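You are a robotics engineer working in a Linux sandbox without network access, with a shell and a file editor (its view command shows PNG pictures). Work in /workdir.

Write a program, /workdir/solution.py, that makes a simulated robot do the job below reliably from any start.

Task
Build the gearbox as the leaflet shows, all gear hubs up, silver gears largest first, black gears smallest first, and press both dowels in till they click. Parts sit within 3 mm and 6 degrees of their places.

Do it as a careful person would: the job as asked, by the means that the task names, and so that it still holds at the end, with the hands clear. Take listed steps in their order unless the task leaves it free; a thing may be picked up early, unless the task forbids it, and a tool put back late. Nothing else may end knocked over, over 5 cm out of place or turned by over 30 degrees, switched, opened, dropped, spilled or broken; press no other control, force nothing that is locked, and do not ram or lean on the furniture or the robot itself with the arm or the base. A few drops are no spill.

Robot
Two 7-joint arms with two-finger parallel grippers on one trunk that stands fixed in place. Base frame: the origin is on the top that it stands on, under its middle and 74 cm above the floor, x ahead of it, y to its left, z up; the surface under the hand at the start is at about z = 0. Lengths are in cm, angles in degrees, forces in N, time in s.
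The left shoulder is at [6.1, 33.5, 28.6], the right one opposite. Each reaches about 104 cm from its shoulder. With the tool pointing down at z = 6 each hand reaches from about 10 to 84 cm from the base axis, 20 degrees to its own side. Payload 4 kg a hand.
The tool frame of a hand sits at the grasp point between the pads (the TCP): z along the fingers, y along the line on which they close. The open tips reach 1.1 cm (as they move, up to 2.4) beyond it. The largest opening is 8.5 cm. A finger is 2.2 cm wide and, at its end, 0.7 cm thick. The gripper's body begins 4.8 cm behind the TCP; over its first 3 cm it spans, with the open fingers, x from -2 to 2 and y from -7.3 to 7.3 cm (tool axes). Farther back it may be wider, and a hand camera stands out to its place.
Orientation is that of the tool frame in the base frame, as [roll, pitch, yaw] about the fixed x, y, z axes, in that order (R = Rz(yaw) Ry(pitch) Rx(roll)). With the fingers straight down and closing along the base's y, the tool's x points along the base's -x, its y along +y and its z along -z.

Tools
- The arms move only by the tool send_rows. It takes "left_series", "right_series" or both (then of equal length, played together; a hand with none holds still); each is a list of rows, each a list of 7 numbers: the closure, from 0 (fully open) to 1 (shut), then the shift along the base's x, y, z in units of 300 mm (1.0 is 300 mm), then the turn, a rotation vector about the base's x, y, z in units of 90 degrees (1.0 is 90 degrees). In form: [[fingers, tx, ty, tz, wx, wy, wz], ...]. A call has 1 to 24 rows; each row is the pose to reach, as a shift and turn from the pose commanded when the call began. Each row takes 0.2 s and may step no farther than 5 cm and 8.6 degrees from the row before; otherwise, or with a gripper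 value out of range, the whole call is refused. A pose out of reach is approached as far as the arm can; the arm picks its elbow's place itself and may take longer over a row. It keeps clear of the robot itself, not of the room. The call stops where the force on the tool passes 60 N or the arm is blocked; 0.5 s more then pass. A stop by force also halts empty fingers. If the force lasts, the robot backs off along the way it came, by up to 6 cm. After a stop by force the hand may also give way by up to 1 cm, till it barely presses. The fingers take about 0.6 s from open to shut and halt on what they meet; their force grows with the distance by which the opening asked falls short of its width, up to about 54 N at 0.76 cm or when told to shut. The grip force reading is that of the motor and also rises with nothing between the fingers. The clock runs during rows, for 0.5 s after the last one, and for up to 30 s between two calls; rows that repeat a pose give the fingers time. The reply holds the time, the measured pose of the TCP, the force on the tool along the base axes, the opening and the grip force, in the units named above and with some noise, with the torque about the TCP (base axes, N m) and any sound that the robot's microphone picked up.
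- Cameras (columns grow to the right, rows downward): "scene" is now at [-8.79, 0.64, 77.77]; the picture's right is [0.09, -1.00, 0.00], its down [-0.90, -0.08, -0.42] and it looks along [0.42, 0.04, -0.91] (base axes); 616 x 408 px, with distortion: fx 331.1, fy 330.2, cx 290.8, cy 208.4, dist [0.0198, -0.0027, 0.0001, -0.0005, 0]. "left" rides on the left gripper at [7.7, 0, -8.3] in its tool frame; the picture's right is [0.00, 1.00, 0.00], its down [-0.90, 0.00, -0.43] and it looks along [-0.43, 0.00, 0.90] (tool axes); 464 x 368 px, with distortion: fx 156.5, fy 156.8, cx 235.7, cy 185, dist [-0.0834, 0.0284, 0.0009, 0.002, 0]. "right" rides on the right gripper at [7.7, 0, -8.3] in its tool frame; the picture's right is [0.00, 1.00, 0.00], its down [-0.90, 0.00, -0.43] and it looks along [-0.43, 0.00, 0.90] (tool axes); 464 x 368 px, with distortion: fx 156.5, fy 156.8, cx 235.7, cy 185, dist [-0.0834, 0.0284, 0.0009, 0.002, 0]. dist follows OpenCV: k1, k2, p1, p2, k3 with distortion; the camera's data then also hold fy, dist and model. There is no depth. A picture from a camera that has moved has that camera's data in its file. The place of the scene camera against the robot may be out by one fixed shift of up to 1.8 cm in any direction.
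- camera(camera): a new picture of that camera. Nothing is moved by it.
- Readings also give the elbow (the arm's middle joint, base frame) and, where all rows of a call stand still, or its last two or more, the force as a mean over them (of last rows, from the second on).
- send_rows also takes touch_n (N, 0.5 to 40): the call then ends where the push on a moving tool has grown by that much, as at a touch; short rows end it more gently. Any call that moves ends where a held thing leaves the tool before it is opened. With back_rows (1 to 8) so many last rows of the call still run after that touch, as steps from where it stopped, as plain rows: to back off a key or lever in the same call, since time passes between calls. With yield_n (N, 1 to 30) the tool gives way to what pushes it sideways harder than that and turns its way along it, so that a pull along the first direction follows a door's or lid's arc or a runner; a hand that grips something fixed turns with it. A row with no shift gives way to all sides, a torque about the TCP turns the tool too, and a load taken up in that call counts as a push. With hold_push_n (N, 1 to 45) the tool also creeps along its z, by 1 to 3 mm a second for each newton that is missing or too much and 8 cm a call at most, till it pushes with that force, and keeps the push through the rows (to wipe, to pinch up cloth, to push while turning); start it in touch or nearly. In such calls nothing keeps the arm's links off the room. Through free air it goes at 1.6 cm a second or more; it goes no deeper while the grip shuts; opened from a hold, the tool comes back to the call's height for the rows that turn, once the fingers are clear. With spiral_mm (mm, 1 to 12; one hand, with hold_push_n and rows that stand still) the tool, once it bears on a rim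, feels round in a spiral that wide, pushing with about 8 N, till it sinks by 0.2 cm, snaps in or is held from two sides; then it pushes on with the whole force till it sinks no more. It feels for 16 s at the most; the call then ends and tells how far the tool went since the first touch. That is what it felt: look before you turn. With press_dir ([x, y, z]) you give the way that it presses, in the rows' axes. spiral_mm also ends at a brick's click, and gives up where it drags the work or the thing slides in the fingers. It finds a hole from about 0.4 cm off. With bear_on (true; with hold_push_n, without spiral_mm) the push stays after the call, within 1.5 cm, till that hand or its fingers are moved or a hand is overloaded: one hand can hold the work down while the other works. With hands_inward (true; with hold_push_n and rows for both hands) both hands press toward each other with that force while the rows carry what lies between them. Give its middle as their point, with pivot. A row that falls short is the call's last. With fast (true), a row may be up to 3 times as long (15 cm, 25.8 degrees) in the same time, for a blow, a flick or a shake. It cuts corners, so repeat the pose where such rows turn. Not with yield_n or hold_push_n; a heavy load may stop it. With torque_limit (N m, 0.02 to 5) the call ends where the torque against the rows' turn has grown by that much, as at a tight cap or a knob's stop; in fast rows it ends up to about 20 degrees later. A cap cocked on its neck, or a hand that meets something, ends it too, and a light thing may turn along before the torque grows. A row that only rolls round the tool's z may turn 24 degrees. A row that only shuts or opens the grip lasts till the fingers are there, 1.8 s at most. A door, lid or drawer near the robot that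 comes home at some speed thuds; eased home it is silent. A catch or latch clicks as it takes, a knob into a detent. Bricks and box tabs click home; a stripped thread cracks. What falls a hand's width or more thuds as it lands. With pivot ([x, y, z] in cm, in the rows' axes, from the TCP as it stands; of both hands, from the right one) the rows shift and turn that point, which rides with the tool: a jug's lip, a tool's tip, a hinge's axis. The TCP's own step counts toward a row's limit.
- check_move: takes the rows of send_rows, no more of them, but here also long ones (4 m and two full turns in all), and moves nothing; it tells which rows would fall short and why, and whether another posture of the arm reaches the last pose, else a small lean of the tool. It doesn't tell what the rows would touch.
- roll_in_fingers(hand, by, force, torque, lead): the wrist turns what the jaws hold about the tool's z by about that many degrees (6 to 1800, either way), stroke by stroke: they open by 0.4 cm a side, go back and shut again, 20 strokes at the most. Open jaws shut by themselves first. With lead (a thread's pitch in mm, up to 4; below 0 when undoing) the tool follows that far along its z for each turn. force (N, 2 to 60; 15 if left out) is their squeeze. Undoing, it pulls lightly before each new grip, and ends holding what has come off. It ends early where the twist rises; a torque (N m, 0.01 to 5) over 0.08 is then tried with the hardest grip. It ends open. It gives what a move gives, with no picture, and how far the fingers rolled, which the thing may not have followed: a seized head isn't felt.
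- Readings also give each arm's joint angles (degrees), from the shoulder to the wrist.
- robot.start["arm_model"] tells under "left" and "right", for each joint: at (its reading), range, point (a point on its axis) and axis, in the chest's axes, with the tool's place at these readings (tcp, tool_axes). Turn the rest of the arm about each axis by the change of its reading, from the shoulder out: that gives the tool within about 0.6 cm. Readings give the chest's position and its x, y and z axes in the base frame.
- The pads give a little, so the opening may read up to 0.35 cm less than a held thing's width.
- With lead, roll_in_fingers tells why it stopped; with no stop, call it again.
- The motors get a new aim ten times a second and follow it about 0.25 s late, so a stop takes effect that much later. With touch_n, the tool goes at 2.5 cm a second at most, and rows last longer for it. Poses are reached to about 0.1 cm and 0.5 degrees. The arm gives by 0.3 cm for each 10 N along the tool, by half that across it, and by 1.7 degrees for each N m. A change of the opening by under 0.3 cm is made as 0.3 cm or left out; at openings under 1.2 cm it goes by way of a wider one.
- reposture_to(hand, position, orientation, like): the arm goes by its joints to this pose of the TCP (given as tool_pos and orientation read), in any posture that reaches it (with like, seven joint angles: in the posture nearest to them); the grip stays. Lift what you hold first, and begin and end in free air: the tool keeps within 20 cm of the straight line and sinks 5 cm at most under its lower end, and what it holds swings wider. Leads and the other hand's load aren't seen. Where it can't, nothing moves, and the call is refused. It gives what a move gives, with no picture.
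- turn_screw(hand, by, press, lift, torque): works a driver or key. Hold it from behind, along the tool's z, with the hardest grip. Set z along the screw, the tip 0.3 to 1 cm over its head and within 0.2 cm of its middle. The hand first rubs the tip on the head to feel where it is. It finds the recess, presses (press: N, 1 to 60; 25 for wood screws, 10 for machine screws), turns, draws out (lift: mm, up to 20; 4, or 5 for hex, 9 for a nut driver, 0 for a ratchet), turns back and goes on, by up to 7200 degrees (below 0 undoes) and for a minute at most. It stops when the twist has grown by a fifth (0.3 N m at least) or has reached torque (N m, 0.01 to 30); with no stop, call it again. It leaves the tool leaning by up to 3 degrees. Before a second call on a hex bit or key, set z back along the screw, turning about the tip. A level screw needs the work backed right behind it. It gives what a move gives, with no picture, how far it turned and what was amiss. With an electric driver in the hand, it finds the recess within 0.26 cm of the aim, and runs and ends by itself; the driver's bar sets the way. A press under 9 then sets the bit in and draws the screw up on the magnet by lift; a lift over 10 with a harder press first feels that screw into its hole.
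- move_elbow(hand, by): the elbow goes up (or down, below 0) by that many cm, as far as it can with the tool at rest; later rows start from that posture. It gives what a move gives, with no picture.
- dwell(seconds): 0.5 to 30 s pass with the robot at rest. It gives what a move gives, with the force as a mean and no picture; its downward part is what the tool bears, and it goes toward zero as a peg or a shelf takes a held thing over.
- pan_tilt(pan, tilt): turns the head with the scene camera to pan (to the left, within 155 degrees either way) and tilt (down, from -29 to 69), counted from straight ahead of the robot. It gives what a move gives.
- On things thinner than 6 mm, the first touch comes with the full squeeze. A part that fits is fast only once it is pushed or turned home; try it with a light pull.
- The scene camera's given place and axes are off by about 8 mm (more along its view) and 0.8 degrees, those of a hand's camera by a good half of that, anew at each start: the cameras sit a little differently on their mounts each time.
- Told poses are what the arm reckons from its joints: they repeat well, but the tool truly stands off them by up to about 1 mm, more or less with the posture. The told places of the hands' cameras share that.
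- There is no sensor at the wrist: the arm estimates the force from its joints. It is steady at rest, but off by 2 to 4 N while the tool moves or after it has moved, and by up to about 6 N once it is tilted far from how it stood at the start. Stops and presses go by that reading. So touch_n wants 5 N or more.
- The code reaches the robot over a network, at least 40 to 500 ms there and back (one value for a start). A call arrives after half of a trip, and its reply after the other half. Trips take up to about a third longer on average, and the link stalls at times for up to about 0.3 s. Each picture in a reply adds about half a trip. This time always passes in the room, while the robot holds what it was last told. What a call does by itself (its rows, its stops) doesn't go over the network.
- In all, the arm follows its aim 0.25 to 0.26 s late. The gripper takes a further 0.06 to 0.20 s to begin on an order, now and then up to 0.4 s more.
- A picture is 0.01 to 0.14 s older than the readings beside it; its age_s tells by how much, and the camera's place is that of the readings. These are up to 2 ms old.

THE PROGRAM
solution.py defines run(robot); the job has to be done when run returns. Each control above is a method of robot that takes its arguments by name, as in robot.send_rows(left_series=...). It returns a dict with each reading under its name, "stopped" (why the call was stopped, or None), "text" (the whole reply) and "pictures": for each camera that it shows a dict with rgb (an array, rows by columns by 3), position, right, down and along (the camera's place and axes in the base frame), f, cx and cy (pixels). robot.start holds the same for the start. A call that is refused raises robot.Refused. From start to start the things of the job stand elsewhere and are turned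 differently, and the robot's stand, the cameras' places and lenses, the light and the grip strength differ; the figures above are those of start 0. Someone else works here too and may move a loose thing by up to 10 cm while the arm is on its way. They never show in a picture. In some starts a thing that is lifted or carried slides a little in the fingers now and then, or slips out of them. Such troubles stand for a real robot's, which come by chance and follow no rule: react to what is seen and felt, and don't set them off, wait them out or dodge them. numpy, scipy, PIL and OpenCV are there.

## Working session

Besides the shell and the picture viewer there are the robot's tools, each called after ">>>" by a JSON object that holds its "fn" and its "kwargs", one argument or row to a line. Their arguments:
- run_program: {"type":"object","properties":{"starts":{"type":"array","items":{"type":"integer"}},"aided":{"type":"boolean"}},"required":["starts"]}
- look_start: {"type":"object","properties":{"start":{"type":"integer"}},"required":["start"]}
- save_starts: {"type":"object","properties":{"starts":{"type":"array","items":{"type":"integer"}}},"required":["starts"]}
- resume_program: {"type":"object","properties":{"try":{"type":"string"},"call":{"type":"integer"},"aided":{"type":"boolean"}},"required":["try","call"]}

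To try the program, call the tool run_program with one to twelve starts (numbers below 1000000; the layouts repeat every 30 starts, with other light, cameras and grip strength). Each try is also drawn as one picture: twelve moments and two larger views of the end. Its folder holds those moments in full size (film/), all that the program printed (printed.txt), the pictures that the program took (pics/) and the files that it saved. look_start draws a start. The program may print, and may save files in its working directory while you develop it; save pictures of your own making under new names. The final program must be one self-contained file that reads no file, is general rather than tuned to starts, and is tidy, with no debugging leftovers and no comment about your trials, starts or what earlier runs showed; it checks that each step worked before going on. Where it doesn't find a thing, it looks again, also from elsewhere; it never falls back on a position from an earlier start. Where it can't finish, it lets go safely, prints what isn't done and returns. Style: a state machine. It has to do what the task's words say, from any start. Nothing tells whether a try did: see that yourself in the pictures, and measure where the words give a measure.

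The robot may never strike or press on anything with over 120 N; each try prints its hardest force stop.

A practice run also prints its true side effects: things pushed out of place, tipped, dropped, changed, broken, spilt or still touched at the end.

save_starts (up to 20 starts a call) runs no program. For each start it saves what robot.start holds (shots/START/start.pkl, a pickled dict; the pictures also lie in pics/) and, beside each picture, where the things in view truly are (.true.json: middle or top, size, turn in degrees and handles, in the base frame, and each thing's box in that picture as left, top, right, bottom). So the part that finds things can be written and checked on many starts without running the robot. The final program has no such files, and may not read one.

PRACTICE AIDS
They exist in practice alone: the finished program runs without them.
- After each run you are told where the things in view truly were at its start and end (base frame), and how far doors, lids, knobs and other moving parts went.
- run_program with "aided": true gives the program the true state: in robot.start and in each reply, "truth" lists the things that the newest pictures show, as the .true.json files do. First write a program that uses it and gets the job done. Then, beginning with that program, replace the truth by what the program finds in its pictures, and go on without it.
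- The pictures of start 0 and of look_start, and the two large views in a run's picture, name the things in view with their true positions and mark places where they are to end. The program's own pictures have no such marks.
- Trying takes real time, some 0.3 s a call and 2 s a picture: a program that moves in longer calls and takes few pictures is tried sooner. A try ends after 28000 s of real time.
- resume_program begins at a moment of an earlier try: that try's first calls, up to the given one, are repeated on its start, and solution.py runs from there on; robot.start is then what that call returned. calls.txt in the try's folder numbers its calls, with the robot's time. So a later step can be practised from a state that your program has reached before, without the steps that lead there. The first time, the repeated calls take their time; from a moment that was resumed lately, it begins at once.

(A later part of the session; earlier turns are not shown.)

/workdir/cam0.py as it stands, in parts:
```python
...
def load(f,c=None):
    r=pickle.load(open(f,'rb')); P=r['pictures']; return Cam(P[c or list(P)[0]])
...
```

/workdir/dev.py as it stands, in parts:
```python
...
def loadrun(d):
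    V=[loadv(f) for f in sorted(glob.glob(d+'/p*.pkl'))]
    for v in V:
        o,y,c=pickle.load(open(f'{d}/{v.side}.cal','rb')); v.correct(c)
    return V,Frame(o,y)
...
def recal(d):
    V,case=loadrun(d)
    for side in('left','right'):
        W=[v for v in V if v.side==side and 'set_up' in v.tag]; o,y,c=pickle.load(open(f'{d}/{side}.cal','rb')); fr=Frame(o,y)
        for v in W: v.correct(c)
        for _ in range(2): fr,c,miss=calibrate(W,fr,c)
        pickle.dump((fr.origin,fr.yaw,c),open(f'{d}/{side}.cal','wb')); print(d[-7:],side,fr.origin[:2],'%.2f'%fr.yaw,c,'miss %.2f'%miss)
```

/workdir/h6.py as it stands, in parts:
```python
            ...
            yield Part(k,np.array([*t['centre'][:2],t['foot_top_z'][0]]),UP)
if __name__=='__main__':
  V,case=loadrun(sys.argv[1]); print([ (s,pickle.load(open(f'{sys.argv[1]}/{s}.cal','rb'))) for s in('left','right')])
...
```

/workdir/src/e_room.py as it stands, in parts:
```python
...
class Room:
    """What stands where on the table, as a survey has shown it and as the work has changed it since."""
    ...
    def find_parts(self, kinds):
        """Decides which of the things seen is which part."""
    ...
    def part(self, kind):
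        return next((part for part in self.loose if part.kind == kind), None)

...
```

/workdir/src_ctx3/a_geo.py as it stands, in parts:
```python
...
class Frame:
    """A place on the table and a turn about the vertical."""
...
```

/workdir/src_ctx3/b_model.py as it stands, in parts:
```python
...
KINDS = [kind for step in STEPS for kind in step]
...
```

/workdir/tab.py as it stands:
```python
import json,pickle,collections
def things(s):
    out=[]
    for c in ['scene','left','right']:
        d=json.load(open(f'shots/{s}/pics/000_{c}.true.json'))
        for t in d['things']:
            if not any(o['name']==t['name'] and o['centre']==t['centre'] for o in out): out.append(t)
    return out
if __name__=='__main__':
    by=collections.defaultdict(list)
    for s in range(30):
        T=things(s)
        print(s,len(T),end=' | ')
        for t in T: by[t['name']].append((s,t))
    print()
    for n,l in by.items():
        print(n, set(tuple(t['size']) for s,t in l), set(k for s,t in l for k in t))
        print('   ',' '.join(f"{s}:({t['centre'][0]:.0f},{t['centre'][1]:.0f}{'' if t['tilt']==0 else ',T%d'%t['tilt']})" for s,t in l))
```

>>> {"fn": "run_program", "kwargs": {
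  "starts": [75,78,83,85,86,88,89],
  "aided": true
}}

```text
start 75: the program ran to its end; ended at 150 s after 66 calls; force stops 0; side effects: none; picture: runs/025_start75/film.png
truly, at the start (base frame, cm): black mainshaft middle [48.1, -27.2, 6.7], turned -101.0 degrees; silver layshaft middle [47.2, -32.1, 6.0], turned -101.0 degrees; short kick spindle middle [37.5, -37.1, 3.8], turned 148.0 degrees; largest silver gear middle [48.2, 15.2, 0.8], turned -92.0 degrees; large silver gear middle [19.1, -4.9, 0.8], turned -86.0 degrees; medium silver gear middle [22.2, 29.9, 0.8], turned -40.0 degrees; small silver gear middle [48.5, 0.6, 0.8], turned -117.0 degrees; small black gear middle [29.8, 42.0, 0.8], turned -56.0 degrees; medium black gear middle [21.3, 16.0, 0.8], turned -76.0 degrees; large black gear middle [39.4, 21.5, 0.8], turned 149.0 degrees; kick pinion middle [16.3, -36.3, 0.8], turned 160.0 degrees; kick ratchet middle [36.4, -43.6, 0.5], turned -62.0 degrees; sealed bearing middle [25.2, -27.6, 0.5], turned 132.0 degrees; sealed bearing middle [46.3, -19.5, 0.5], turned -9.0 degrees; hollow dowel middle [24.0, -28.0, 1.6], turned 66.0 degrees; hollow dowel middle [25.4, -36.9, 0.6], turned 166.0 degrees
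truly, at the end (base frame, cm): black mainshaft middle [48.1, -27.2, 6.7], turned -101.0 degrees; silver layshaft middle [47.2, -32.1, 6.0], turned -101.0 degrees; short kick spindle middle [37.5, -37.1, 3.8], turned 148.0 degrees; largest silver gear middle [48.2, 15.2, 0.8], turned -92.0 degrees; large silver gear middle [19.1, -4.9, 0.8], turned -86.0 degrees; medium silver gear middle [22.2, 29.9, 0.8], turned -40.0 degrees; small silver gear middle [48.5, 0.6, 0.8], turned -117.0 degrees; small black gear middle [29.8, 42.0, 0.8], turned -56.0 degrees; medium black gear middle [21.3, 16.0, 0.8], turned -76.0 degrees; large black gear middle [39.4, 21.5, 0.8], turned 149.0 degrees; kick pinion middle [16.3, -36.3, 0.8], turned 160.0 degrees; kick ratchet middle [36.4, -43.6, 0.5], turned -62.0 degrees; sealed bearing middle [25.2, -27.6, 0.5], turned 132.0 degrees; sealed bearing middle [46.3, -19.5, 0.5], turned -9.0 degrees; hollow dowel middle [24.0, -28.0, 1.6], turned 66.0 degrees; hollow dowel middle [25.4, -36.9, 0.6], turned 166.0 degrees
15
Not fitted: short kick spindle (kick), silver layshaft (lay), black mainshaft (main), kick pinion (kick), largest silver gear (lay), kick ratchet (kick), small black gear (main), large silver gear (lay), medium black gear (main), medium silver gear (lay), large black gear (main), small silver gear (lay), sealed bearing (main), sealed bearing (lay), hollow dowel (near boss), hollow dowel (far boss)
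time 150.2 calls 66 pics 26 cpu 15

start 78: the program ran to its end; ended at 128 s after 66 calls; force stops 0; side effects: none; picture: runs/025_start78/film.png
truly, at the start (base frame, cm): black mainshaft middle [40.8, -10.0, 6.7], turned -89.0 degrees; silver layshaft middle [40.8, -15.0, 6.0], turned -89.0 degrees; short kick spindle middle [16.7, -3.0, 0.9], turned 86.0 degrees; largest silver gear middle [32.0, 23.3, 0.8], turned 117.0 degrees; large silver gear middle [45.2, 43.1, 0.8], turned -178.0 degrees; medium silver gear middle [41.8, 12.2, 0.8], turned 0.0 degrees; small silver gear middle [18.2, 22.0, 0.8], turned -61.0 degrees; small black gear middle [18.4, 30.4, 0.8], turned 60.0 degrees; medium black gear middle [35.3, 44.6, 0.8], turned -66.0 degrees; large black gear middle [44.0, 30.6, 0.8], turned -7.0 degrees; kick pinion middle [19.6, -26.9, 0.8], turned 66.0 degrees; kick ratchet middle [16.0, 1.7, 0.5], turned 83.0 degrees; sealed bearing middle [16.4, 14.5, 0.5], turned 93.0 degrees; sealed bearing middle [38.9, -49.3, 0.5], turned -143.0 degrees; hollow dowel middle [13.6, -13.8, 0.6], turned 145.0 degrees; hollow dowel middle [49.8, -25.2, 0.6], turned -98.0 degrees
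truly, at the end (base frame, cm): black mainshaft middle [40.8, -10.0, 6.7], turned -89.0 degrees; silver layshaft middle [40.8, -15.0, 6.0], turned -89.0 degrees; short kick spindle middle [16.7, -3.0, 0.9], turned 86.0 degrees; largest silver gear middle [32.0, 23.3, 0.8], turned 117.0 degrees; large silver gear middle [45.2, 43.1, 0.8], turned -178.0 degrees; medium silver gear middle [41.8, 12.2, 0.8], turned 0.0 degrees; small silver gear middle [18.2, 22.0, 0.8], turned -61.0 degrees; small black gear middle [18.4, 30.4, 0.8], turned 60.0 degrees; medium black gear middle [35.3, 44.6, 0.8], turned -66.0 degrees; large black gear middle [44.0, 30.6, 0.8], turned -7.0 degrees; kick pinion middle [19.6, -26.9, 0.8], turned 66.0 degrees; kick ratchet middle [16.0, 1.7, 0.5], turned 83.0 degrees; sealed bearing middle [16.4, 14.5, 0.5], turned 93.0 degrees; sealed bearing middle [38.9, -49.3, 0.5], turned -143.0 degrees; hollow dowel middle [13.6, -13.8, 0.6], turned 145.0 degrees; hollow dowel middle [49.8, -25.2, 0.6], turned -98.0 degrees
15
Not fitted: short kick spindle (kick), silver layshaft (lay), black mainshaft (main), kick pinion (kick), largest silver gear (lay), kick ratchet (kick), small black gear (main), large silver gear (lay), medium black gear (main), medium silver gear (lay), large black gear (main), small silver gear (lay), sealed bearing (main), sealed bearing (lay), hollow dowel (near boss), hollow dowel (far boss)
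time 127.6 calls 66 pics 26 cpu 16

start 83: the program ran to its end; ended at 139 s after 66 calls; force stops 0; side effects: none; picture: runs/025_start83/film.png
truly, at the start (base frame, cm): black mainshaft middle [31.0, -14.1, 6.7], turned -57.0 degrees; silver layshaft middle [33.7, -18.3, 6.0], turned -57.0 degrees; short kick spindle middle [21.9, -27.1, 3.8], turned -88.0 degrees; largest silver gear middle [12.3, 9.2, 0.8], turned -123.0 degrees; large silver gear middle [38.5, 39.7, 0.8], turned -120.0 degrees; medium silver gear middle [41.7, 7.0, 0.8], turned -16.0 degrees; small silver gear middle [18.2, 54.8, 0.8], turned -20.0 degrees; small black gear middle [49.2, 43.2, 0.8], turned 165.0 degrees; medium black gear middle [21.0, 29.1, 0.8], turned 3.0 degrees; large black gear middle [27.3, 39.6, 0.8], turned -88.0 degrees; kick pinion middle [19.8, -17.3, 0.8], turned 55.0 degrees; kick ratchet middle [43.8, -4.5, 0.5], turned -179.0 degrees; sealed bearing middle [35.1, -36.9, 0.5], turned -147.0 degrees; sealed bearing middle [21.2, -34.4, 0.5], turned -43.0 degrees; hollow dowel middle [29.8, -6.2, 1.4], turned -95.0 degrees; hollow dowel middle [14.2, -26.6, 0.6], turned 53.0 degrees
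truly, at the end (base frame, cm): black mainshaft middle [31.0, -14.1, 6.7], turned -57.0 degrees; silver layshaft middle [33.7, -18.3, 6.0], turned -57.0 degrees; short kick spindle middle [21.9, -27.1, 3.8], turned -88.0 degrees; largest silver gear middle [12.3, 9.2, 0.8], turned -123.0 degrees; large silver gear middle [38.5, 39.7, 0.8], turned -120.0 degrees; medium silver gear middle [41.7, 7.0, 0.8], turned -16.0 degrees; small silver gear middle [18.2, 54.8, 0.8], turned -20.0 degrees; small black gear middle [49.2, 43.2, 0.8], turned 165.0 degrees; medium black gear middle [21.0, 29.1, 0.8], turned 3.0 degrees; large black gear middle [27.3, 39.6, 0.8], turned -88.0 degrees; kick pinion middle [19.8, -17.3, 0.8], turned 55.0 degrees; kick ratchet middle [43.8, -4.5, 0.5], turned -179.0 degrees; sealed bearing middle [35.1, -36.9, 0.5], turned -147.0 degrees; sealed bearing middle [21.2, -34.4, 0.5], turned -43.0 degrees; hollow dowel middle [29.8, -6.2, 1.4], turned -95.0 degrees; hollow dowel middle [14.2, -26.6, 0.6], turned 53.0 degrees
15
Not fitted: short kick spindle (kick), silver layshaft (lay), black mainshaft (main), kick pinion (kick), largest silver gear (lay), kick ratchet (kick), small black gear (main), large silver gear (lay), medium black gear (main), medium silver gear (lay), large black gear (main), small silver gear (lay), sealed bearing (main), sealed bearing (lay), hollow dowel (near boss), hollow dowel (far boss)
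time 138.5 calls 66 pics 26 cpu 16

start 85: the program ran to its end; ended at 122 s after 66 calls; force stops 0; side effects: none; picture: runs/025_start85/film.png
truly, at the start (base frame, cm): black mainshaft middle [43.4, -25.0, 6.7], turned -113.0 degrees; silver layshaft middle [41.5, -29.6, 6.0], turned -113.0 degrees; short kick spindle middle [27.9, -29.3, 3.8], turned 178.0 degrees; largest silver gear middle [16.2, 36.4, 0.8], turned -90.0 degrees; large silver gear middle [33.8, 28.3, 0.8], turned 173.0 degrees; medium silver gear middle [53.3, 45.2, 0.8], turned -52.0 degrees; small silver gear middle [14.6, 23.6, 0.8], turned -121.0 degrees; small black gear middle [20.4, 29.9, 0.8], turned -114.0 degrees; medium black gear middle [34.0, 35.3, 0.8], turned -172.0 degrees; large black gear middle [47.6, 32.4, 0.8], turned -29.0 degrees; kick pinion middle [26.8, -15.9, 0.8], turned 13.0 degrees; kick ratchet middle [39.5, -18.0, 0.5], turned -68.0 degrees; sealed bearing middle [46.8, 0.9, 0.5], turned -57.0 degrees; sealed bearing middle [13.9, -19.9, 0.5], turned 35.0 degrees; hollow dowel middle [12.6, -20.5, 1.6], turned -135.0 degrees; hollow dowel middle [50.6, -30.8, 0.6], turned -148.0 degrees
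truly, at the end (base frame, cm): black mainshaft middle [43.4, -25.0, 6.7], turned -113.0 degrees; silver layshaft middle [41.5, -29.6, 6.0], turned -113.0 degrees; short kick spindle middle [27.9, -29.3, 3.8], turned 178.0 degrees; largest silver gear middle [16.2, 36.4, 0.8], turned -90.0 degrees; large silver gear middle [33.8, 28.3, 0.8], turned 173.0 degrees; medium silver gear middle [53.3, 45.2, 0.8], turned -52.0 degrees; small silver gear middle [14.6, 23.6, 0.8], turned -121.0 degrees; small black gear middle [20.4, 29.9, 0.8], turned -114.0 degrees; medium black gear middle [34.0, 35.3, 0.8], turned -172.0 degrees; large black gear middle [47.6, 32.4, 0.8], turned -29.0 degrees; kick pinion middle [26.8, -15.9, 0.8], turned 13.0 degrees; kick ratchet middle [39.5, -18.0, 0.5], turned -68.0 degrees; sealed bearing middle [46.8, 0.9, 0.5], turned -57.0 degrees; sealed bearing middle [13.9, -19.9, 0.5], turned 35.0 degrees; hollow dowel middle [12.6, -20.5, 1.6], turned -135.0 degrees; hollow dowel middle [50.6, -30.8, 0.6], turned -148.0 degrees
15
Not fitted: short kick spindle (kick), silver layshaft (lay), black mainshaft (main), kick pinion (kick), largest silver gear (lay), kick ratchet (kick), small black gear (main), large silver gear (lay), medium black gear (main), medium silver gear (lay), large black gear (main), small silver gear (lay), sealed bearing (main), sealed bearing (lay), hollow dowel (near boss), hollow dowel (far boss)
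time 122.3 calls 66 pics 26 cpu 13

start 86: the program ran to its end; ended at 129 s after 66 calls; force stops 0; side effects: none; picture: runs/025_start86/film.png
truly, at the start (base frame, cm): black mainshaft middle [42.9, -21.0, 6.7], turned -76.0 degrees; silver layshaft middle [44.1, -25.9, 6.0], turned -76.0 degrees; short kick spindle middle [37.8, -9.8, 4.6], turned 148.0 degrees; largest silver gear middle [53.8, 38.1, 0.8], turned 134.0 degrees; large silver gear middle [46.5, 14.4, 0.8], turned -100.0 degrees; medium silver gear middle [44.5, 27.1, 0.8], turned 15.0 degrees; small silver gear middle [22.0, 0.9, 0.8], turned -138.0 degrees; small black gear middle [10.3, 1.5, 0.8], turned -152.0 degrees; medium black gear middle [34.4, 38.9, 0.8], turned 89.0 degrees; large black gear middle [21.9, 32.8, 0.8], turned 100.0 degrees; kick pinion middle [26.3, -31.0, 0.8], turned -96.0 degrees; kick ratchet middle [45.4, -2.3, 0.5], turned -134.0 degrees; sealed bearing middle [19.9, -9.0, 0.5], turned 111.0 degrees; sealed bearing middle [10.4, -10.1, 0.5], turned 165.0 degrees; hollow dowel middle [23.5, -6.6, 0.6], turned 16.0 degrees; hollow dowel middle [47.0, -43.4, 0.6], turned -28.0 degrees
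truly, at the end (base frame, cm): black mainshaft middle [42.9, -21.0, 6.7], turned -76.0 degrees; silver layshaft middle [44.1, -25.9, 6.0], turned -76.0 degrees; short kick spindle middle [37.8, -9.8, 4.6], turned 148.0 degrees; largest silver gear middle [53.8, 38.1, 0.8], turned 134.0 degrees; large silver gear middle [46.5, 14.4, 0.8], turned -100.0 degrees; medium silver gear middle [44.5, 27.1, 0.8], turned 15.0 degrees; small silver gear middle [22.0, 0.9, 0.8], turned -138.0 degrees; small black gear middle [10.3, 1.5, 0.8], turned -152.0 degrees; medium black gear middle [34.4, 38.9, 0.8], turned 89.0 degrees; large black gear middle [21.9, 32.8, 0.8], turned 100.0 degrees; kick pinion middle [26.3, -31.0, 0.8], turned -96.0 degrees; kick ratchet middle [45.4, -2.3, 0.5], turned -134.0 degrees; sealed bearing middle [19.9, -9.0, 0.5], turned 111.0 degrees; sealed bearing middle [10.4, -10.1, 0.5], turned 165.0 degrees; hollow dowel middle [23.5, -6.6, 0.6], turned 16.0 degrees; hollow dowel middle [47.0, -43.4, 0.6], turned -28.0 degrees
15
Not fitted: short kick spindle (kick), silver layshaft (lay), black mainshaft (main), kick pinion (kick), largest silver gear (lay), kick ratchet (kick), small black gear (main), large silver gear (lay), medium black gear (main), medium silver gear (lay), large black gear (main), small silver gear (lay), sealed bearing (main), sealed bearing (lay), hollow dowel (near boss), hollow dowel (far boss)
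time 128.9 calls 66 pics 26 cpu 14

start 88: the program ran to its end; ended at 143 s after 66 calls; force stops 0; side effects: none; picture: runs/025_start88/film.png
truly, at the start (base frame, cm): black mainshaft middle [44.4, -32.3, 6.7], turned -107.0 degrees; silver layshaft middle [42.9, -37.1, 6.0], turned -107.0 degrees; short kick spindle middle [18.5, -36.7, 3.8], turned 157.0 degrees; largest silver gear middle [58.9, 19.4, 0.8], turned -70.0 degrees; large silver gear middle [15.3, -3.6, 0.8], turned 19.0 degrees; medium silver gear middle [35.8, 12.2, 0.8], turned -10.0 degrees; small silver gear middle [44.2, 22.2, 0.8], turned 145.0 degrees; small black gear middle [45.6, 7.8, 0.8], turned -70.0 degrees; medium black gear middle [28.6, 15.1, 0.8], turned -132.0 degrees; large black gear middle [17.5, 28.6, 0.8], turned -171.0 degrees; kick pinion middle [25.1, -27.7, 0.8], turned -31.0 degrees; kick ratchet middle [27.9, -42.7, 0.5], turned 96.0 degrees; sealed bearing middle [16.8, -19.1, 0.5], turned 100.0 degrees; sealed bearing middle [46.8, -4.8, 0.5], turned -56.0 degrees; hollow dowel middle [33.0, -22.2, 1.4], turned -72.0 degrees; hollow dowel middle [51.2, -17.6, 0.6], turned 73.0 degrees
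truly, at the end (base frame, cm): black mainshaft middle [44.4, -32.3, 6.7], turned -107.0 degrees; silver layshaft middle [42.9, -37.1, 6.0], turned -107.0 degrees; short kick spindle middle [18.5, -36.7, 3.8], turned 157.0 degrees; largest silver gear middle [58.9, 19.4, 0.8], turned -70.0 degrees; large silver gear middle [15.3, -3.6, 0.8], turned 19.0 degrees; medium silver gear middle [35.8, 12.2, 0.8], turned -10.0 degrees; small silver gear middle [44.2, 22.2, 0.8], turned 145.0 degrees; small black gear middle [45.6, 7.8, 0.8], turned -70.0 degrees; medium black gear middle [28.6, 15.1, 0.8], turned -132.0 degrees; large black gear middle [17.5, 28.6, 0.8], turned -171.0 degrees; kick pinion middle [25.1, -27.7, 0.8], turned -31.0 degrees; kick ratchet middle [27.9, -42.7, 0.5], turned 96.0 degrees; sealed bearing middle [16.8, -19.1, 0.5], turned 100.0 degrees; sealed bearing middle [46.8, -4.8, 0.5], turned -56.0 degrees; hollow dowel middle [33.0, -22.2, 1.4], turned -72.0 degrees; hollow dowel middle [51.2, -17.6, 0.6], turned 73.0 degrees
14
Not fitted: short kick spindle (kick), silver layshaft (lay), black mainshaft (main), kick pinion (kick), largest silver gear (lay), kick ratchet (kick), small black gear (main), large silver gear (lay), medium black gear (main), medium silver gear (lay), large black gear (main), small silver gear (lay), sealed bearing (main), sealed bearing (lay), hollow dowel (near boss), hollow dowel (far boss)
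time 142.6 calls 66 pics 26 cpu 16

start 89: the program ran to its end; ended at 159 s after 66 calls; force stops 0; side effects: none; picture: runs/025_start89/film.png
truly, at the start (base frame, cm): black mainshaft middle [39.8, -18.9, 6.7], turned -89.0 degrees; silver layshaft middle [39.9, -23.9, 6.0], turned -89.0 degrees; short kick spindle middle [25.1, -27.0, 3.8], turned -55.0 degrees; largest silver gear middle [20.0, 11.5, 0.8], turned 156.0 degrees; large silver gear middle [8.3, 15.3, 0.8], turned -55.0 degrees; medium silver gear middle [43.8, 32.7, 0.8], turned 38.0 degrees; small silver gear middle [49.2, 43.3, 0.8], turned 9.0 degrees; small black gear middle [32.2, 22.3, 0.8], turned -168.0 degrees; medium black gear middle [35.6, 40.6, 0.8], turned -78.0 degrees; large black gear middle [25.1, 39.7, 0.8], turned 21.0 degrees; kick pinion middle [18.1, -11.3, 0.8], turned -38.0 degrees; kick ratchet middle [56.0, -20.4, 0.5], turned 122.0 degrees; sealed bearing middle [27.7, -18.0, 0.5], turned 168.0 degrees; sealed bearing middle [31.2, -25.3, 0.5], turned -102.0 degrees; hollow dowel middle [34.8, -11.9, 1.4], turned -77.0 degrees; hollow dowel middle [41.3, -42.1, 0.6], turned -19.0 degrees
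truly, at the end (base frame, cm): black mainshaft middle [39.8, -18.9, 6.7], turned -89.0 degrees; silver layshaft middle [39.9, -23.9, 6.0], turned -89.0 degrees; short kick spindle middle [25.1, -27.0, 3.8], turned -55.0 degrees; largest silver gear middle [20.0, 11.5, 0.8], turned 156.0 degrees; large silver gear middle [8.3, 15.3, 0.8], turned -55.0 degrees; medium silver gear middle [43.8, 32.7, 0.8], turned 38.0 degrees; small silver gear middle [49.2, 43.3, 0.8], turned 9.0 degrees; small black gear middle [32.2, 22.3, 0.8], turned -168.0 degrees; medium black gear middle [35.6, 40.6, 0.8], turned -78.0 degrees; large black gear middle [25.1, 39.7, 0.8], turned 21.0 degrees; kick pinion middle [18.1, -11.3, 0.8], turned -38.0 degrees; kick ratchet middle [56.0, -20.4, 0.5], turned 122.0 degrees; sealed bearing middle [27.7, -18.0, 0.5], turned 168.0 degrees; sealed bearing middle [31.2, -25.3, 0.5], turned -102.0 degrees; hollow dowel middle [34.8, -11.9, 1.4], turned -77.0 degrees; hollow dowel middle [41.3, -42.1, 0.6], turned -19.0 degrees
15
Not fitted: short kick spindle (kick), silver layshaft (lay), black mainshaft (main), kick pinion (kick), largest silver gear (lay), kick ratchet (kick), small black gear (main), large silver gear (lay), medium black gear (main), medium silver gear (lay), large black gear (main), small silver gear (lay), sealed bearing (main), sealed bearing (lay), hollow dowel (near boss), hollow dowel (far boss)
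time 159.0 calls 66 pics 26 cpu 13
```

```bash
cd /workdir; cat > t5.py <<'E'
from dev import *
def setup(d):
    V,case=loadrun(d); V=[v for v in V if 'set_up' in v.tag]
    a,b=(pickle.load(open(f'{d}/{s}.cal','rb')) for s in('left','right'))
    return V,Frame((a[0]+b[0])/2,(a[1]+b[1])/2),things(int(d.split('start')[1])%30)
def report(room,T):
    out=[]; left=list(room.loose)
    for t in T:
        if not any(k.name==t['name'] for k in KINDS): continue
        p=min((p for p in left if p.kind.name==t['name']),key=lambda p:np.linalg.norm(p.middle-t['centre']),default=None)
        if p and np.linalg.norm(p.middle-t['centre'])<.6: left.remove(p)
        else: out.append('MISS %s %s'%(t['name'],t['centre']))
    return out+['FALSE %s %s'%(p.kind.name,p.middle) for p in left]
if __name__=='__main__':
  for d in sys.argv[1:]:
    V,case,T=setup(d); t0=time.time(); room=Room(V,case,[]); th=room.find_parts(KINDS); t1=time.time()
    if hasattr(room,'search'):
        for k in KINDS:
            if not room.part(k): room.search(k)
    print(d[-7:],'%.0f+%.0fs'%(t1-t0,time.time()-t1),report(room,T),flush=True)
E
python - <<'E' >/dev/null
from dev import *
for d in sorted(glob.glob('runs/021_*')): recal(d)
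E
(python t5.py runs/021_start6* > /tmp/a.txt &  python t5.py runs/021_start7* runs/025* > /tmp/b.txt; wait); cat /tmp/a.txt /tmp/b.txt | grep -v '\[\]'
```

```text
start62 15+0s ['FALSE sealed bearing [ 11.01 -43.45   0.5 ]']
start66 14+0s ['MISS hollow dowel [28.9, -11.9, 1.7]']
start67 12+0s ['MISS short kick spindle [28.5, -21.0, 4.6]']
start68 13+0s ['MISS short kick spindle [44.5, -6.9, 0.9]']
start70 16+0s ['MISS kick ratchet [1.1, -25.6, 0.5]']
start75 11+0s ['MISS hollow dowel [24.0, -28.0, 1.6]']
start78 16+0s ['MISS black mainshaft [40.8, -10.0, 6.7]']
start83 14+0s ['MISS hollow dowel [29.8, -6.2, 1.4]']
start85 10+0s ['MISS hollow dowel [12.6, -20.5, 1.6]']
start86 15+0s ['MISS short kick spindle [37.8, -9.8, 4.6]']
start88 15+0s ['MISS largest silver gear [58.9, 19.4, 0.8]', 'MISS hollow dowel [33.0, -22.2, 1.4]']
start89 13+0s ['MISS hollow dowel [34.8, -11.9, 1.4]']
```

```bash
cd /workdir; ls; wc -l src/*.py; cat src/a_geo.py src/b_model.py
```

```text
__pycache__
build.sh
cam0.py
dev.py
h.py
h2.py
h3.py
h4.py
h5.py
h6.py
lib0.py
lib1.py
log.sh
mv.sh
only_survey.py
pics
rec.py
runs
s1.py
shots
solution.py
src
src_ctx3
start0
survey_t.py
t.py
t1.py
t2.py
t3.py
t4.py
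t5.py
tab.py
tp.py
v
   97 src/a_geo.py
  223 src/b_model.py
  218 src/c_view.py
  172 src/d_arm.py
  245 src/e_room.py
  194 src/f_plan.py
  336 src/g_job.py
 1485 total
"""Builds the gearbox: shafts, gears, ratchet and bearings in the leaflet's order, then the two dowels.

Lengths are in cm, angles in degrees and forces in N; places are in the robot's base frame.
"""
import math
from collections import Counter
from dataclasses import dataclass, replace
from enum import Enum
from functools import lru_cache

import cv2
import numpy as np
from scipy.optimize import least_squares, linear_sum_assignment
from scipy.spatial.transform import Rotation

UP = np.array([0.0, 0.0, 1.0])


# ---------------------------------------------------------------- geometry

def rot_z(angle):
    c, s = math.cos(math.radians(angle)), math.sin(math.radians(angle))
    return np.array([[c, -s, 0], [s, c, 0], [0, 0, 1.0]])


def rot_y(angle):
    c, s = math.cos(math.radians(angle)), math.sin(math.radians(angle))
    return np.array([[c, 0, s], [0, 1.0, 0], [-s, 0, c]])


def turn(vector):
    return Rotation.from_rotvec(vector, degrees=True).as_matrix()


def wrap(angle):
    return (angle + 180) % 360 - 180


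def unit(vector):
    return vector / np.maximum(np.linalg.norm(vector, axis=-1, keepdims=True), 1e-9)


def heading(vector):
    return math.degrees(math.atan2(vector[1], vector[0]))


def at_height(point, z):
    return np.array([point[0], point[1], z], float)


def apart(a, b):
    """Distance between two points as seen from above."""
    return math.hypot(a[0] - b[0], a[1] - b[1])


def facing(yaw, lean=0.0):
    """Tool axes with the fingers down; a positive lean lowers the camera's side."""
    return rot_z(yaw) @ rot_y(180 - lean)


def raised(pose, by):
    return pose[0] + UP * by, pose[1]


def backed(pose, by):
    """The pose drawn back along its fingers."""
    return pose[0] - pose[1][:, 2] * by, pose[1]


def placed(points, pose):
    """Points given in the tool's axes, in the base frame."""
    return pose[0] + points @ pose[1].T


def circle(radius, z=0.0, count=24):
    a = np.linspace(0, 2 * np.pi, count, endpoint=False)
    return np.stack([radius * np.cos(a), radius * np.sin(a), np.full(count, z)], -1)


def lattice(*axes):
    """All combinations of the values on the axes, one to a row."""
    return np.stack(np.meshgrid(*axes, indexing="ij"), -1).reshape(-1, len(axes)).astype(float)


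@dataclass
class Frame:
    """A place on the table and a turn about the vertical."""
    origin: np.ndarray
    yaw: float

    def to_base(self, points):
        return self.origin + np.asarray(points, float) @ rot_z(self.yaw).T

    def to_local(self, points):
        return (np.asarray(points, float) - self.origin) @ rot_z(self.yaw)


# ---------------------------------------------------------------- the gearbox

# The case's frame has its origin under the layshaft's seat and its y toward the crank.
SEAT_Z, RIM_Z, BOSS_Z, PLATE_Z = 4.2, 5.2, 6.2, 0.85
PLACES = {"kick": (-1.632, -4.46), "lay": (0.0, 0.0), "main": (0.0, 4.2),
          "near boss": (-5.083, 7.943), "far boss": (2.751, -5.288)}
CRANK = (0.402, 12.591)
LUGS = [(-5.931, 0.006), (-2.581, -8.491), (5.956, 1.769), (5.953, 8.123), (3.484, 17.16), (-4.046, 15.849)]
RIM = [(-5.3, 0), (-5.2, -4.5), (-4.7, -6.1), (-3.5, -7.4), (-1.1, -7.95), (0.5, -7.2), (4.7, -2.8), (5.3, -1.3),
       (5.35, 13), (4.9, 14.8), (3.4, 16.6), (0.3, 17.5), (-2.6, 16.4), (-4.1, 14.3), (-4.55, 12.5)]
PLATE = [(-6.95, -10.05), (6.85, -10.05), (6.85, 19.7), (-6.95, 19.7)]
BOLTS = [(x, y) for x in (-5.95, 5.95) for y in (-9.1, 18.8)]
# Round marks on the case: the middle, a radius where it gets darker outward and one where it gets brighter.
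MARKS = ([((*PLACES[name], SEAT_Z), 0.877, 1.244) for name in ("kick", "lay", "main")]
         + [((*CRANK, 3.8), 1.64, 2.224)]
         + [((*PLACES[name], BOSS_Z), 1.04, 0.668) for name in ("near boss", "far boss")]
         + [((*lug, RIM_Z), 0.683, 0.301) for lug in LUGS])
RACK_SIZE = (21.0, 5.2, 2.6)


@dataclass(frozen=True)
class Kind:
    """A part as a stack of discs, each a radius and the height of its top, and where it belongs."""
    name: str
    form: str
    colour: str
    discs: tuple
    bore: float
    place: str
    seated: float

    @property
    def length(self):
        return self.discs[-1][1]

    @property
    def radius(self):
        return max(radius for radius, _ in self.discs)

    @property
    def is_rod(self):
        return self.form in ("shaft", "dowel")

    @property
    def entry(self):
        """The height at which its lower end meets what takes it."""
        if self.is_rod:
            return SEAT_Z if self.form == "shaft" else BOSS_Z
        return next(shaft.seated + shaft.length for shaft in STEPS[0] if shaft.place == self.place)

    def radius_at(self, heights):
        radii, tops = zip(*self.discs)
        return np.append(radii, 0)[np.searchsorted(tops, heights)] * (np.asarray(heights) >= 0)


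def shaft(name, colour, collar, shoulder, length, place):
    return Kind(name, "shaft", colour, ((0.58, 1.9), collar, (0.7, shoulder), (0.58, length)), 0, place, 2.33)


def gear(name, colour, diameter, place, seated):
    return Kind(name, "gear", colour, ((diameter / 2, 1.0), (1.125, 1.6)), 0.73, place, seated)


def bearing(place):
    return Kind("sealed bearing", "bearing", "orange", ((1.6, 1.0),), 0.62, place, 10.9)


def dowel(place):
    return Kind("hollow dowel", "dowel", "silver", ((0.6, 2.4),), 0.38, place, 5.2)


# The leaflet's steps 2 to 8; within a step the order is free.
STEPS = [
    [shaft("short kick spindle", "brass", (1.05, 2.15), 5.1, 7.5, "kick"),
     shaft("silver layshaft", "silver", (1.05, 2.15), 8.57, 10.5, "lay"),
     shaft("black mainshaft", "black", (1.3, 3.75), 8.57, 11.9, "main")],
    [gear("kick pinion", "brass", 3.7, "kick", 4.5), gear("largest silver gear", "silver", 5.6, "lay", 4.5)],
    [Kind("kick ratchet", "ring", "black", ((1.4, 1.0),), 0.73, "kick", 6.1),
     gear("small black gear", "black", 3.3, "main", 6.1), gear("large silver gear", "silver", 4.9, "lay", 6.1)],
    [gear("medium black gear", "black", 4.0, "main", 7.7), gear("medium silver gear", "silver", 4.2, "lay", 7.7)],
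    [gear("large black gear", "black", 4.7, "main", 9.3), gear("small silver gear", "silver", 3.5, "lay", 9.3)],
    [bearing("main"), bearing("lay")],
    [dowel("near boss"), dowel("far boss")],
]
KINDS = [kind for step in STEPS for kind in step]


@dataclass(eq=False)
class Part:
    """A part somewhere: the middle of its lower end, and its axis from there to the upper end."""
    kind: Kind
    foot: np.ndarray
    axis: np.ndarray

    def at(self, height):
        return self.foot + self.axis * height

    @property
    def middle(self):
        return self.at(self.kind.length / 2)

    def moved(self, shift, rotation=np.eye(3)):
        """The part shifted, and turned about its middle."""
        axis = rotation @ self.axis
        return Part(self.kind, self.middle + shift - axis * self.kind.length / 2, axis)

    def in_tool(self, pose):
        return Part(self.kind, (self.foot - pose[0]) @ pose[1], self.axis @ pose[1])

    def in_base(self, pose):
        return Part(self.kind, placed(self.foot, pose), pose[1] @ self.axis)

    def across(self, toward):
        """Two unit vectors square to the axis, the first as near to the given direction as it can be."""
        toward = toward + np.array([1e-4, 2e-4, 0])
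        first = unit(toward - self.axis * (toward @ self.axis))
        return first, np.cross(self.axis, first)

    def skin(self, spacing=0.3):
        """Points all over its outside."""
        frame, bottom, points = np.array([*self.across(UP), self.axis]), 0.0, []
        for radius, top in self.kind.discs:
            count = math.ceil(2 * math.pi * radius / spacing)
            points += [circle(radius, z, count) for z in np.linspace(bottom, top, math.ceil((top - bottom) / spacing) + 1)]
            points += [circle(r, z, count) for r in np.arange(0, radius, spacing) for z in (bottom, top)]
            bottom = top
        return self.foot + np.concatenate(points) @ frame

    def hides(self, points, eye):
        """Which points it hides from the eye."""
        depths = np.r_[0.12:1:0.12, 1:self.kind.length + 2 * self.kind.radius:0.25]
        ray = points[..., None, :] + unit(eye - points)[..., None, :] * depths[:, None] - self.foot
        height = ray @ self.axis
        off = np.linalg.norm(ray - height[..., None] * self.axis, axis=-1)
        return ((off < self.kind.radius_at(height) - 0.03) & (off >= self.kind.bore)).any(-1)

    def edges(self, eye):
        """Its edges and outlines as the eye sees them, in short pieces of five points each."""
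        near, aside = self.across(eye - self.middle)
        kind, pieces, bottom = self.kind, [], 0.0

        def on_skin(radius, angle, height):
            return self.foot + radius * (np.cos(angle)[:, None] * near + np.sin(angle)[:, None] * aside) + height[:, None] * self.axis

        def add_circle(radius, height):
            count = 12 if radius > 1.2 else 8 if radius > 0.65 else 6
            pieces.extend(on_skin(radius, (k + np.linspace(-0.4, 0.4, 5)) * 2 * np.pi / count, np.full(5, height))
                          for k in range(count))

        for radius, top in kind.discs:
            add_circle(radius, bottom)
            add_circle(radius, top)
            distance = (eye - self.middle) @ near
            if distance > 2 * radius and top - bottom > 0.8:
                count, graze = math.ceil((top - bottom) / 1.3), math.acos(radius / distance)
                pieces.extend(on_skin(radius, np.full(5, side * graze), bottom + (k + np.linspace(0.1, 0.9, 5)) * (top - bottom) / count)
                              for k in range(count) for side in (-1, 1))
            bottom = top
        upper_end = kind.length * ((eye - self.middle) @ self.axis > 0)
        for radius in (kind.bore,) * (kind.bore > 0) + (0.9, 1.3) * (kind.form == "bearing"):
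            add_circle(radius, upper_end)
        pieces = np.array(pieces)
        return pieces[~self.hides(pieces, eye).any(1)]


def standing(kind, point, up=1):
    """The part on end at a point of whatever bears it."""
    return Part(kind, np.array(point, float) + UP * kind.length * (up < 0), UP * up)


def lying(kind, middle, direction):
    """The part on its side on the table; a shaft rests on its collar and its upper end."""
    radius, top = max(kind.discs)
    slope = (kind.discs[-1][0] - radius) / (kind.length - top) if kind.form == "shaft" else 0.0
    axis = unit(np.array([math.cos(math.radians(direction)), math.sin(math.radians(direction)), slope]))
    middle = at_height(middle, radius + axis[2] * (kind.length / 2 - top))
    return Part(kind, middle - axis * kind.length / 2, axis)


def at_rest(part):
    """How a part that is let go so comes to lie on the table."""
    if part.kind.is_rod and abs(part.axis[2]) < 0.7:
        return lying(part.kind, part.middle, heading(part.axis))
    return standing(part.kind, at_height(part.middle, 0), np.sign(part.axis[2]))


# ---------------------------------------------------------------- the gripper's shape

WIDEST = 8.53
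PALM = 4.8


def tip_reach(gap):
    """How far the fingertips stand beyond the grasp point."""
    return float(np.interp(gap, [0, 1.25, 2.93, 4.24, 5.52, 6.85, WIDEST], [2.45, 2.47, 2.40, 2.26, 2.03, 1.73, 1.12]))


def hand_prisms(gap):
    """Pads, links and palm in the tool's axes: each an anticlockwise outline in y and z, and its half width in x."""
    inner, tip = gap / 2, tip_reach(gap)
    pad = [(inner, tip), (inner, tip - 3.9), (inner + 1.3, tip - 3.9), (inner + 1.3, tip - 0.7), (inner + 0.7, tip)]
    link = [(inner + 0.1, tip - 3.9), (0.9, -8), (4, -10), (5.8 + gap * 0.18, -7.4), (inner + 2.9, tip - 4.3)]
    palm = [(-2, -PALM), (-4.3, -7), (-4.3, -10), (4.3, -10), (4.3, -7), (2, -PALM)]
    fingers = [(np.array(pad), 1.1), (np.array(link), 1.9)]
    return fingers + [(outline[::-1] * (-1, 1), width) for outline, width in fingers] + [(np.array(palm), 2.0)]


@lru_cache(None)
def hand_points(gap):
    """Points on the outside of the gripper, its camera and the wrist, in the tool's axes."""
    points = []
    for corners, half_width in hand_prisms(gap):
        for a, b in zip(corners, np.roll(corners, -1, 0)):
            line = np.linspace(a, b, math.ceil(np.linalg.norm(b - a) / 0.7), endpoint=False)
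            points += [np.c_[np.full(len(line), x), line] for x in np.linspace(-half_width, half_width, 5)]
    points += [circle(3.8, z, 24) for z in np.arange(-10, -20, -1.5)] + [circle(4.7, z, 16) for z in range(-20, -36, -3)]
    points.append(lattice([6.2, 7, 7.9, 8.8, 9.6], [-1.5, -0.75, 0, 0.75, 1.5], [-8.1, -11.5]))
    points.append(lattice([4.2, 5.2], [-0.5, 0.5], [-10.3]))
    points.append(lattice([4, 6, 8.4], np.linspace(-4.6, 4.6, 9), [-13.2, -17.5]))
    points.append(lattice([-5.2], [-2, 0, 2], [-8.5, -12]))
    return np.concatenate(points)
```

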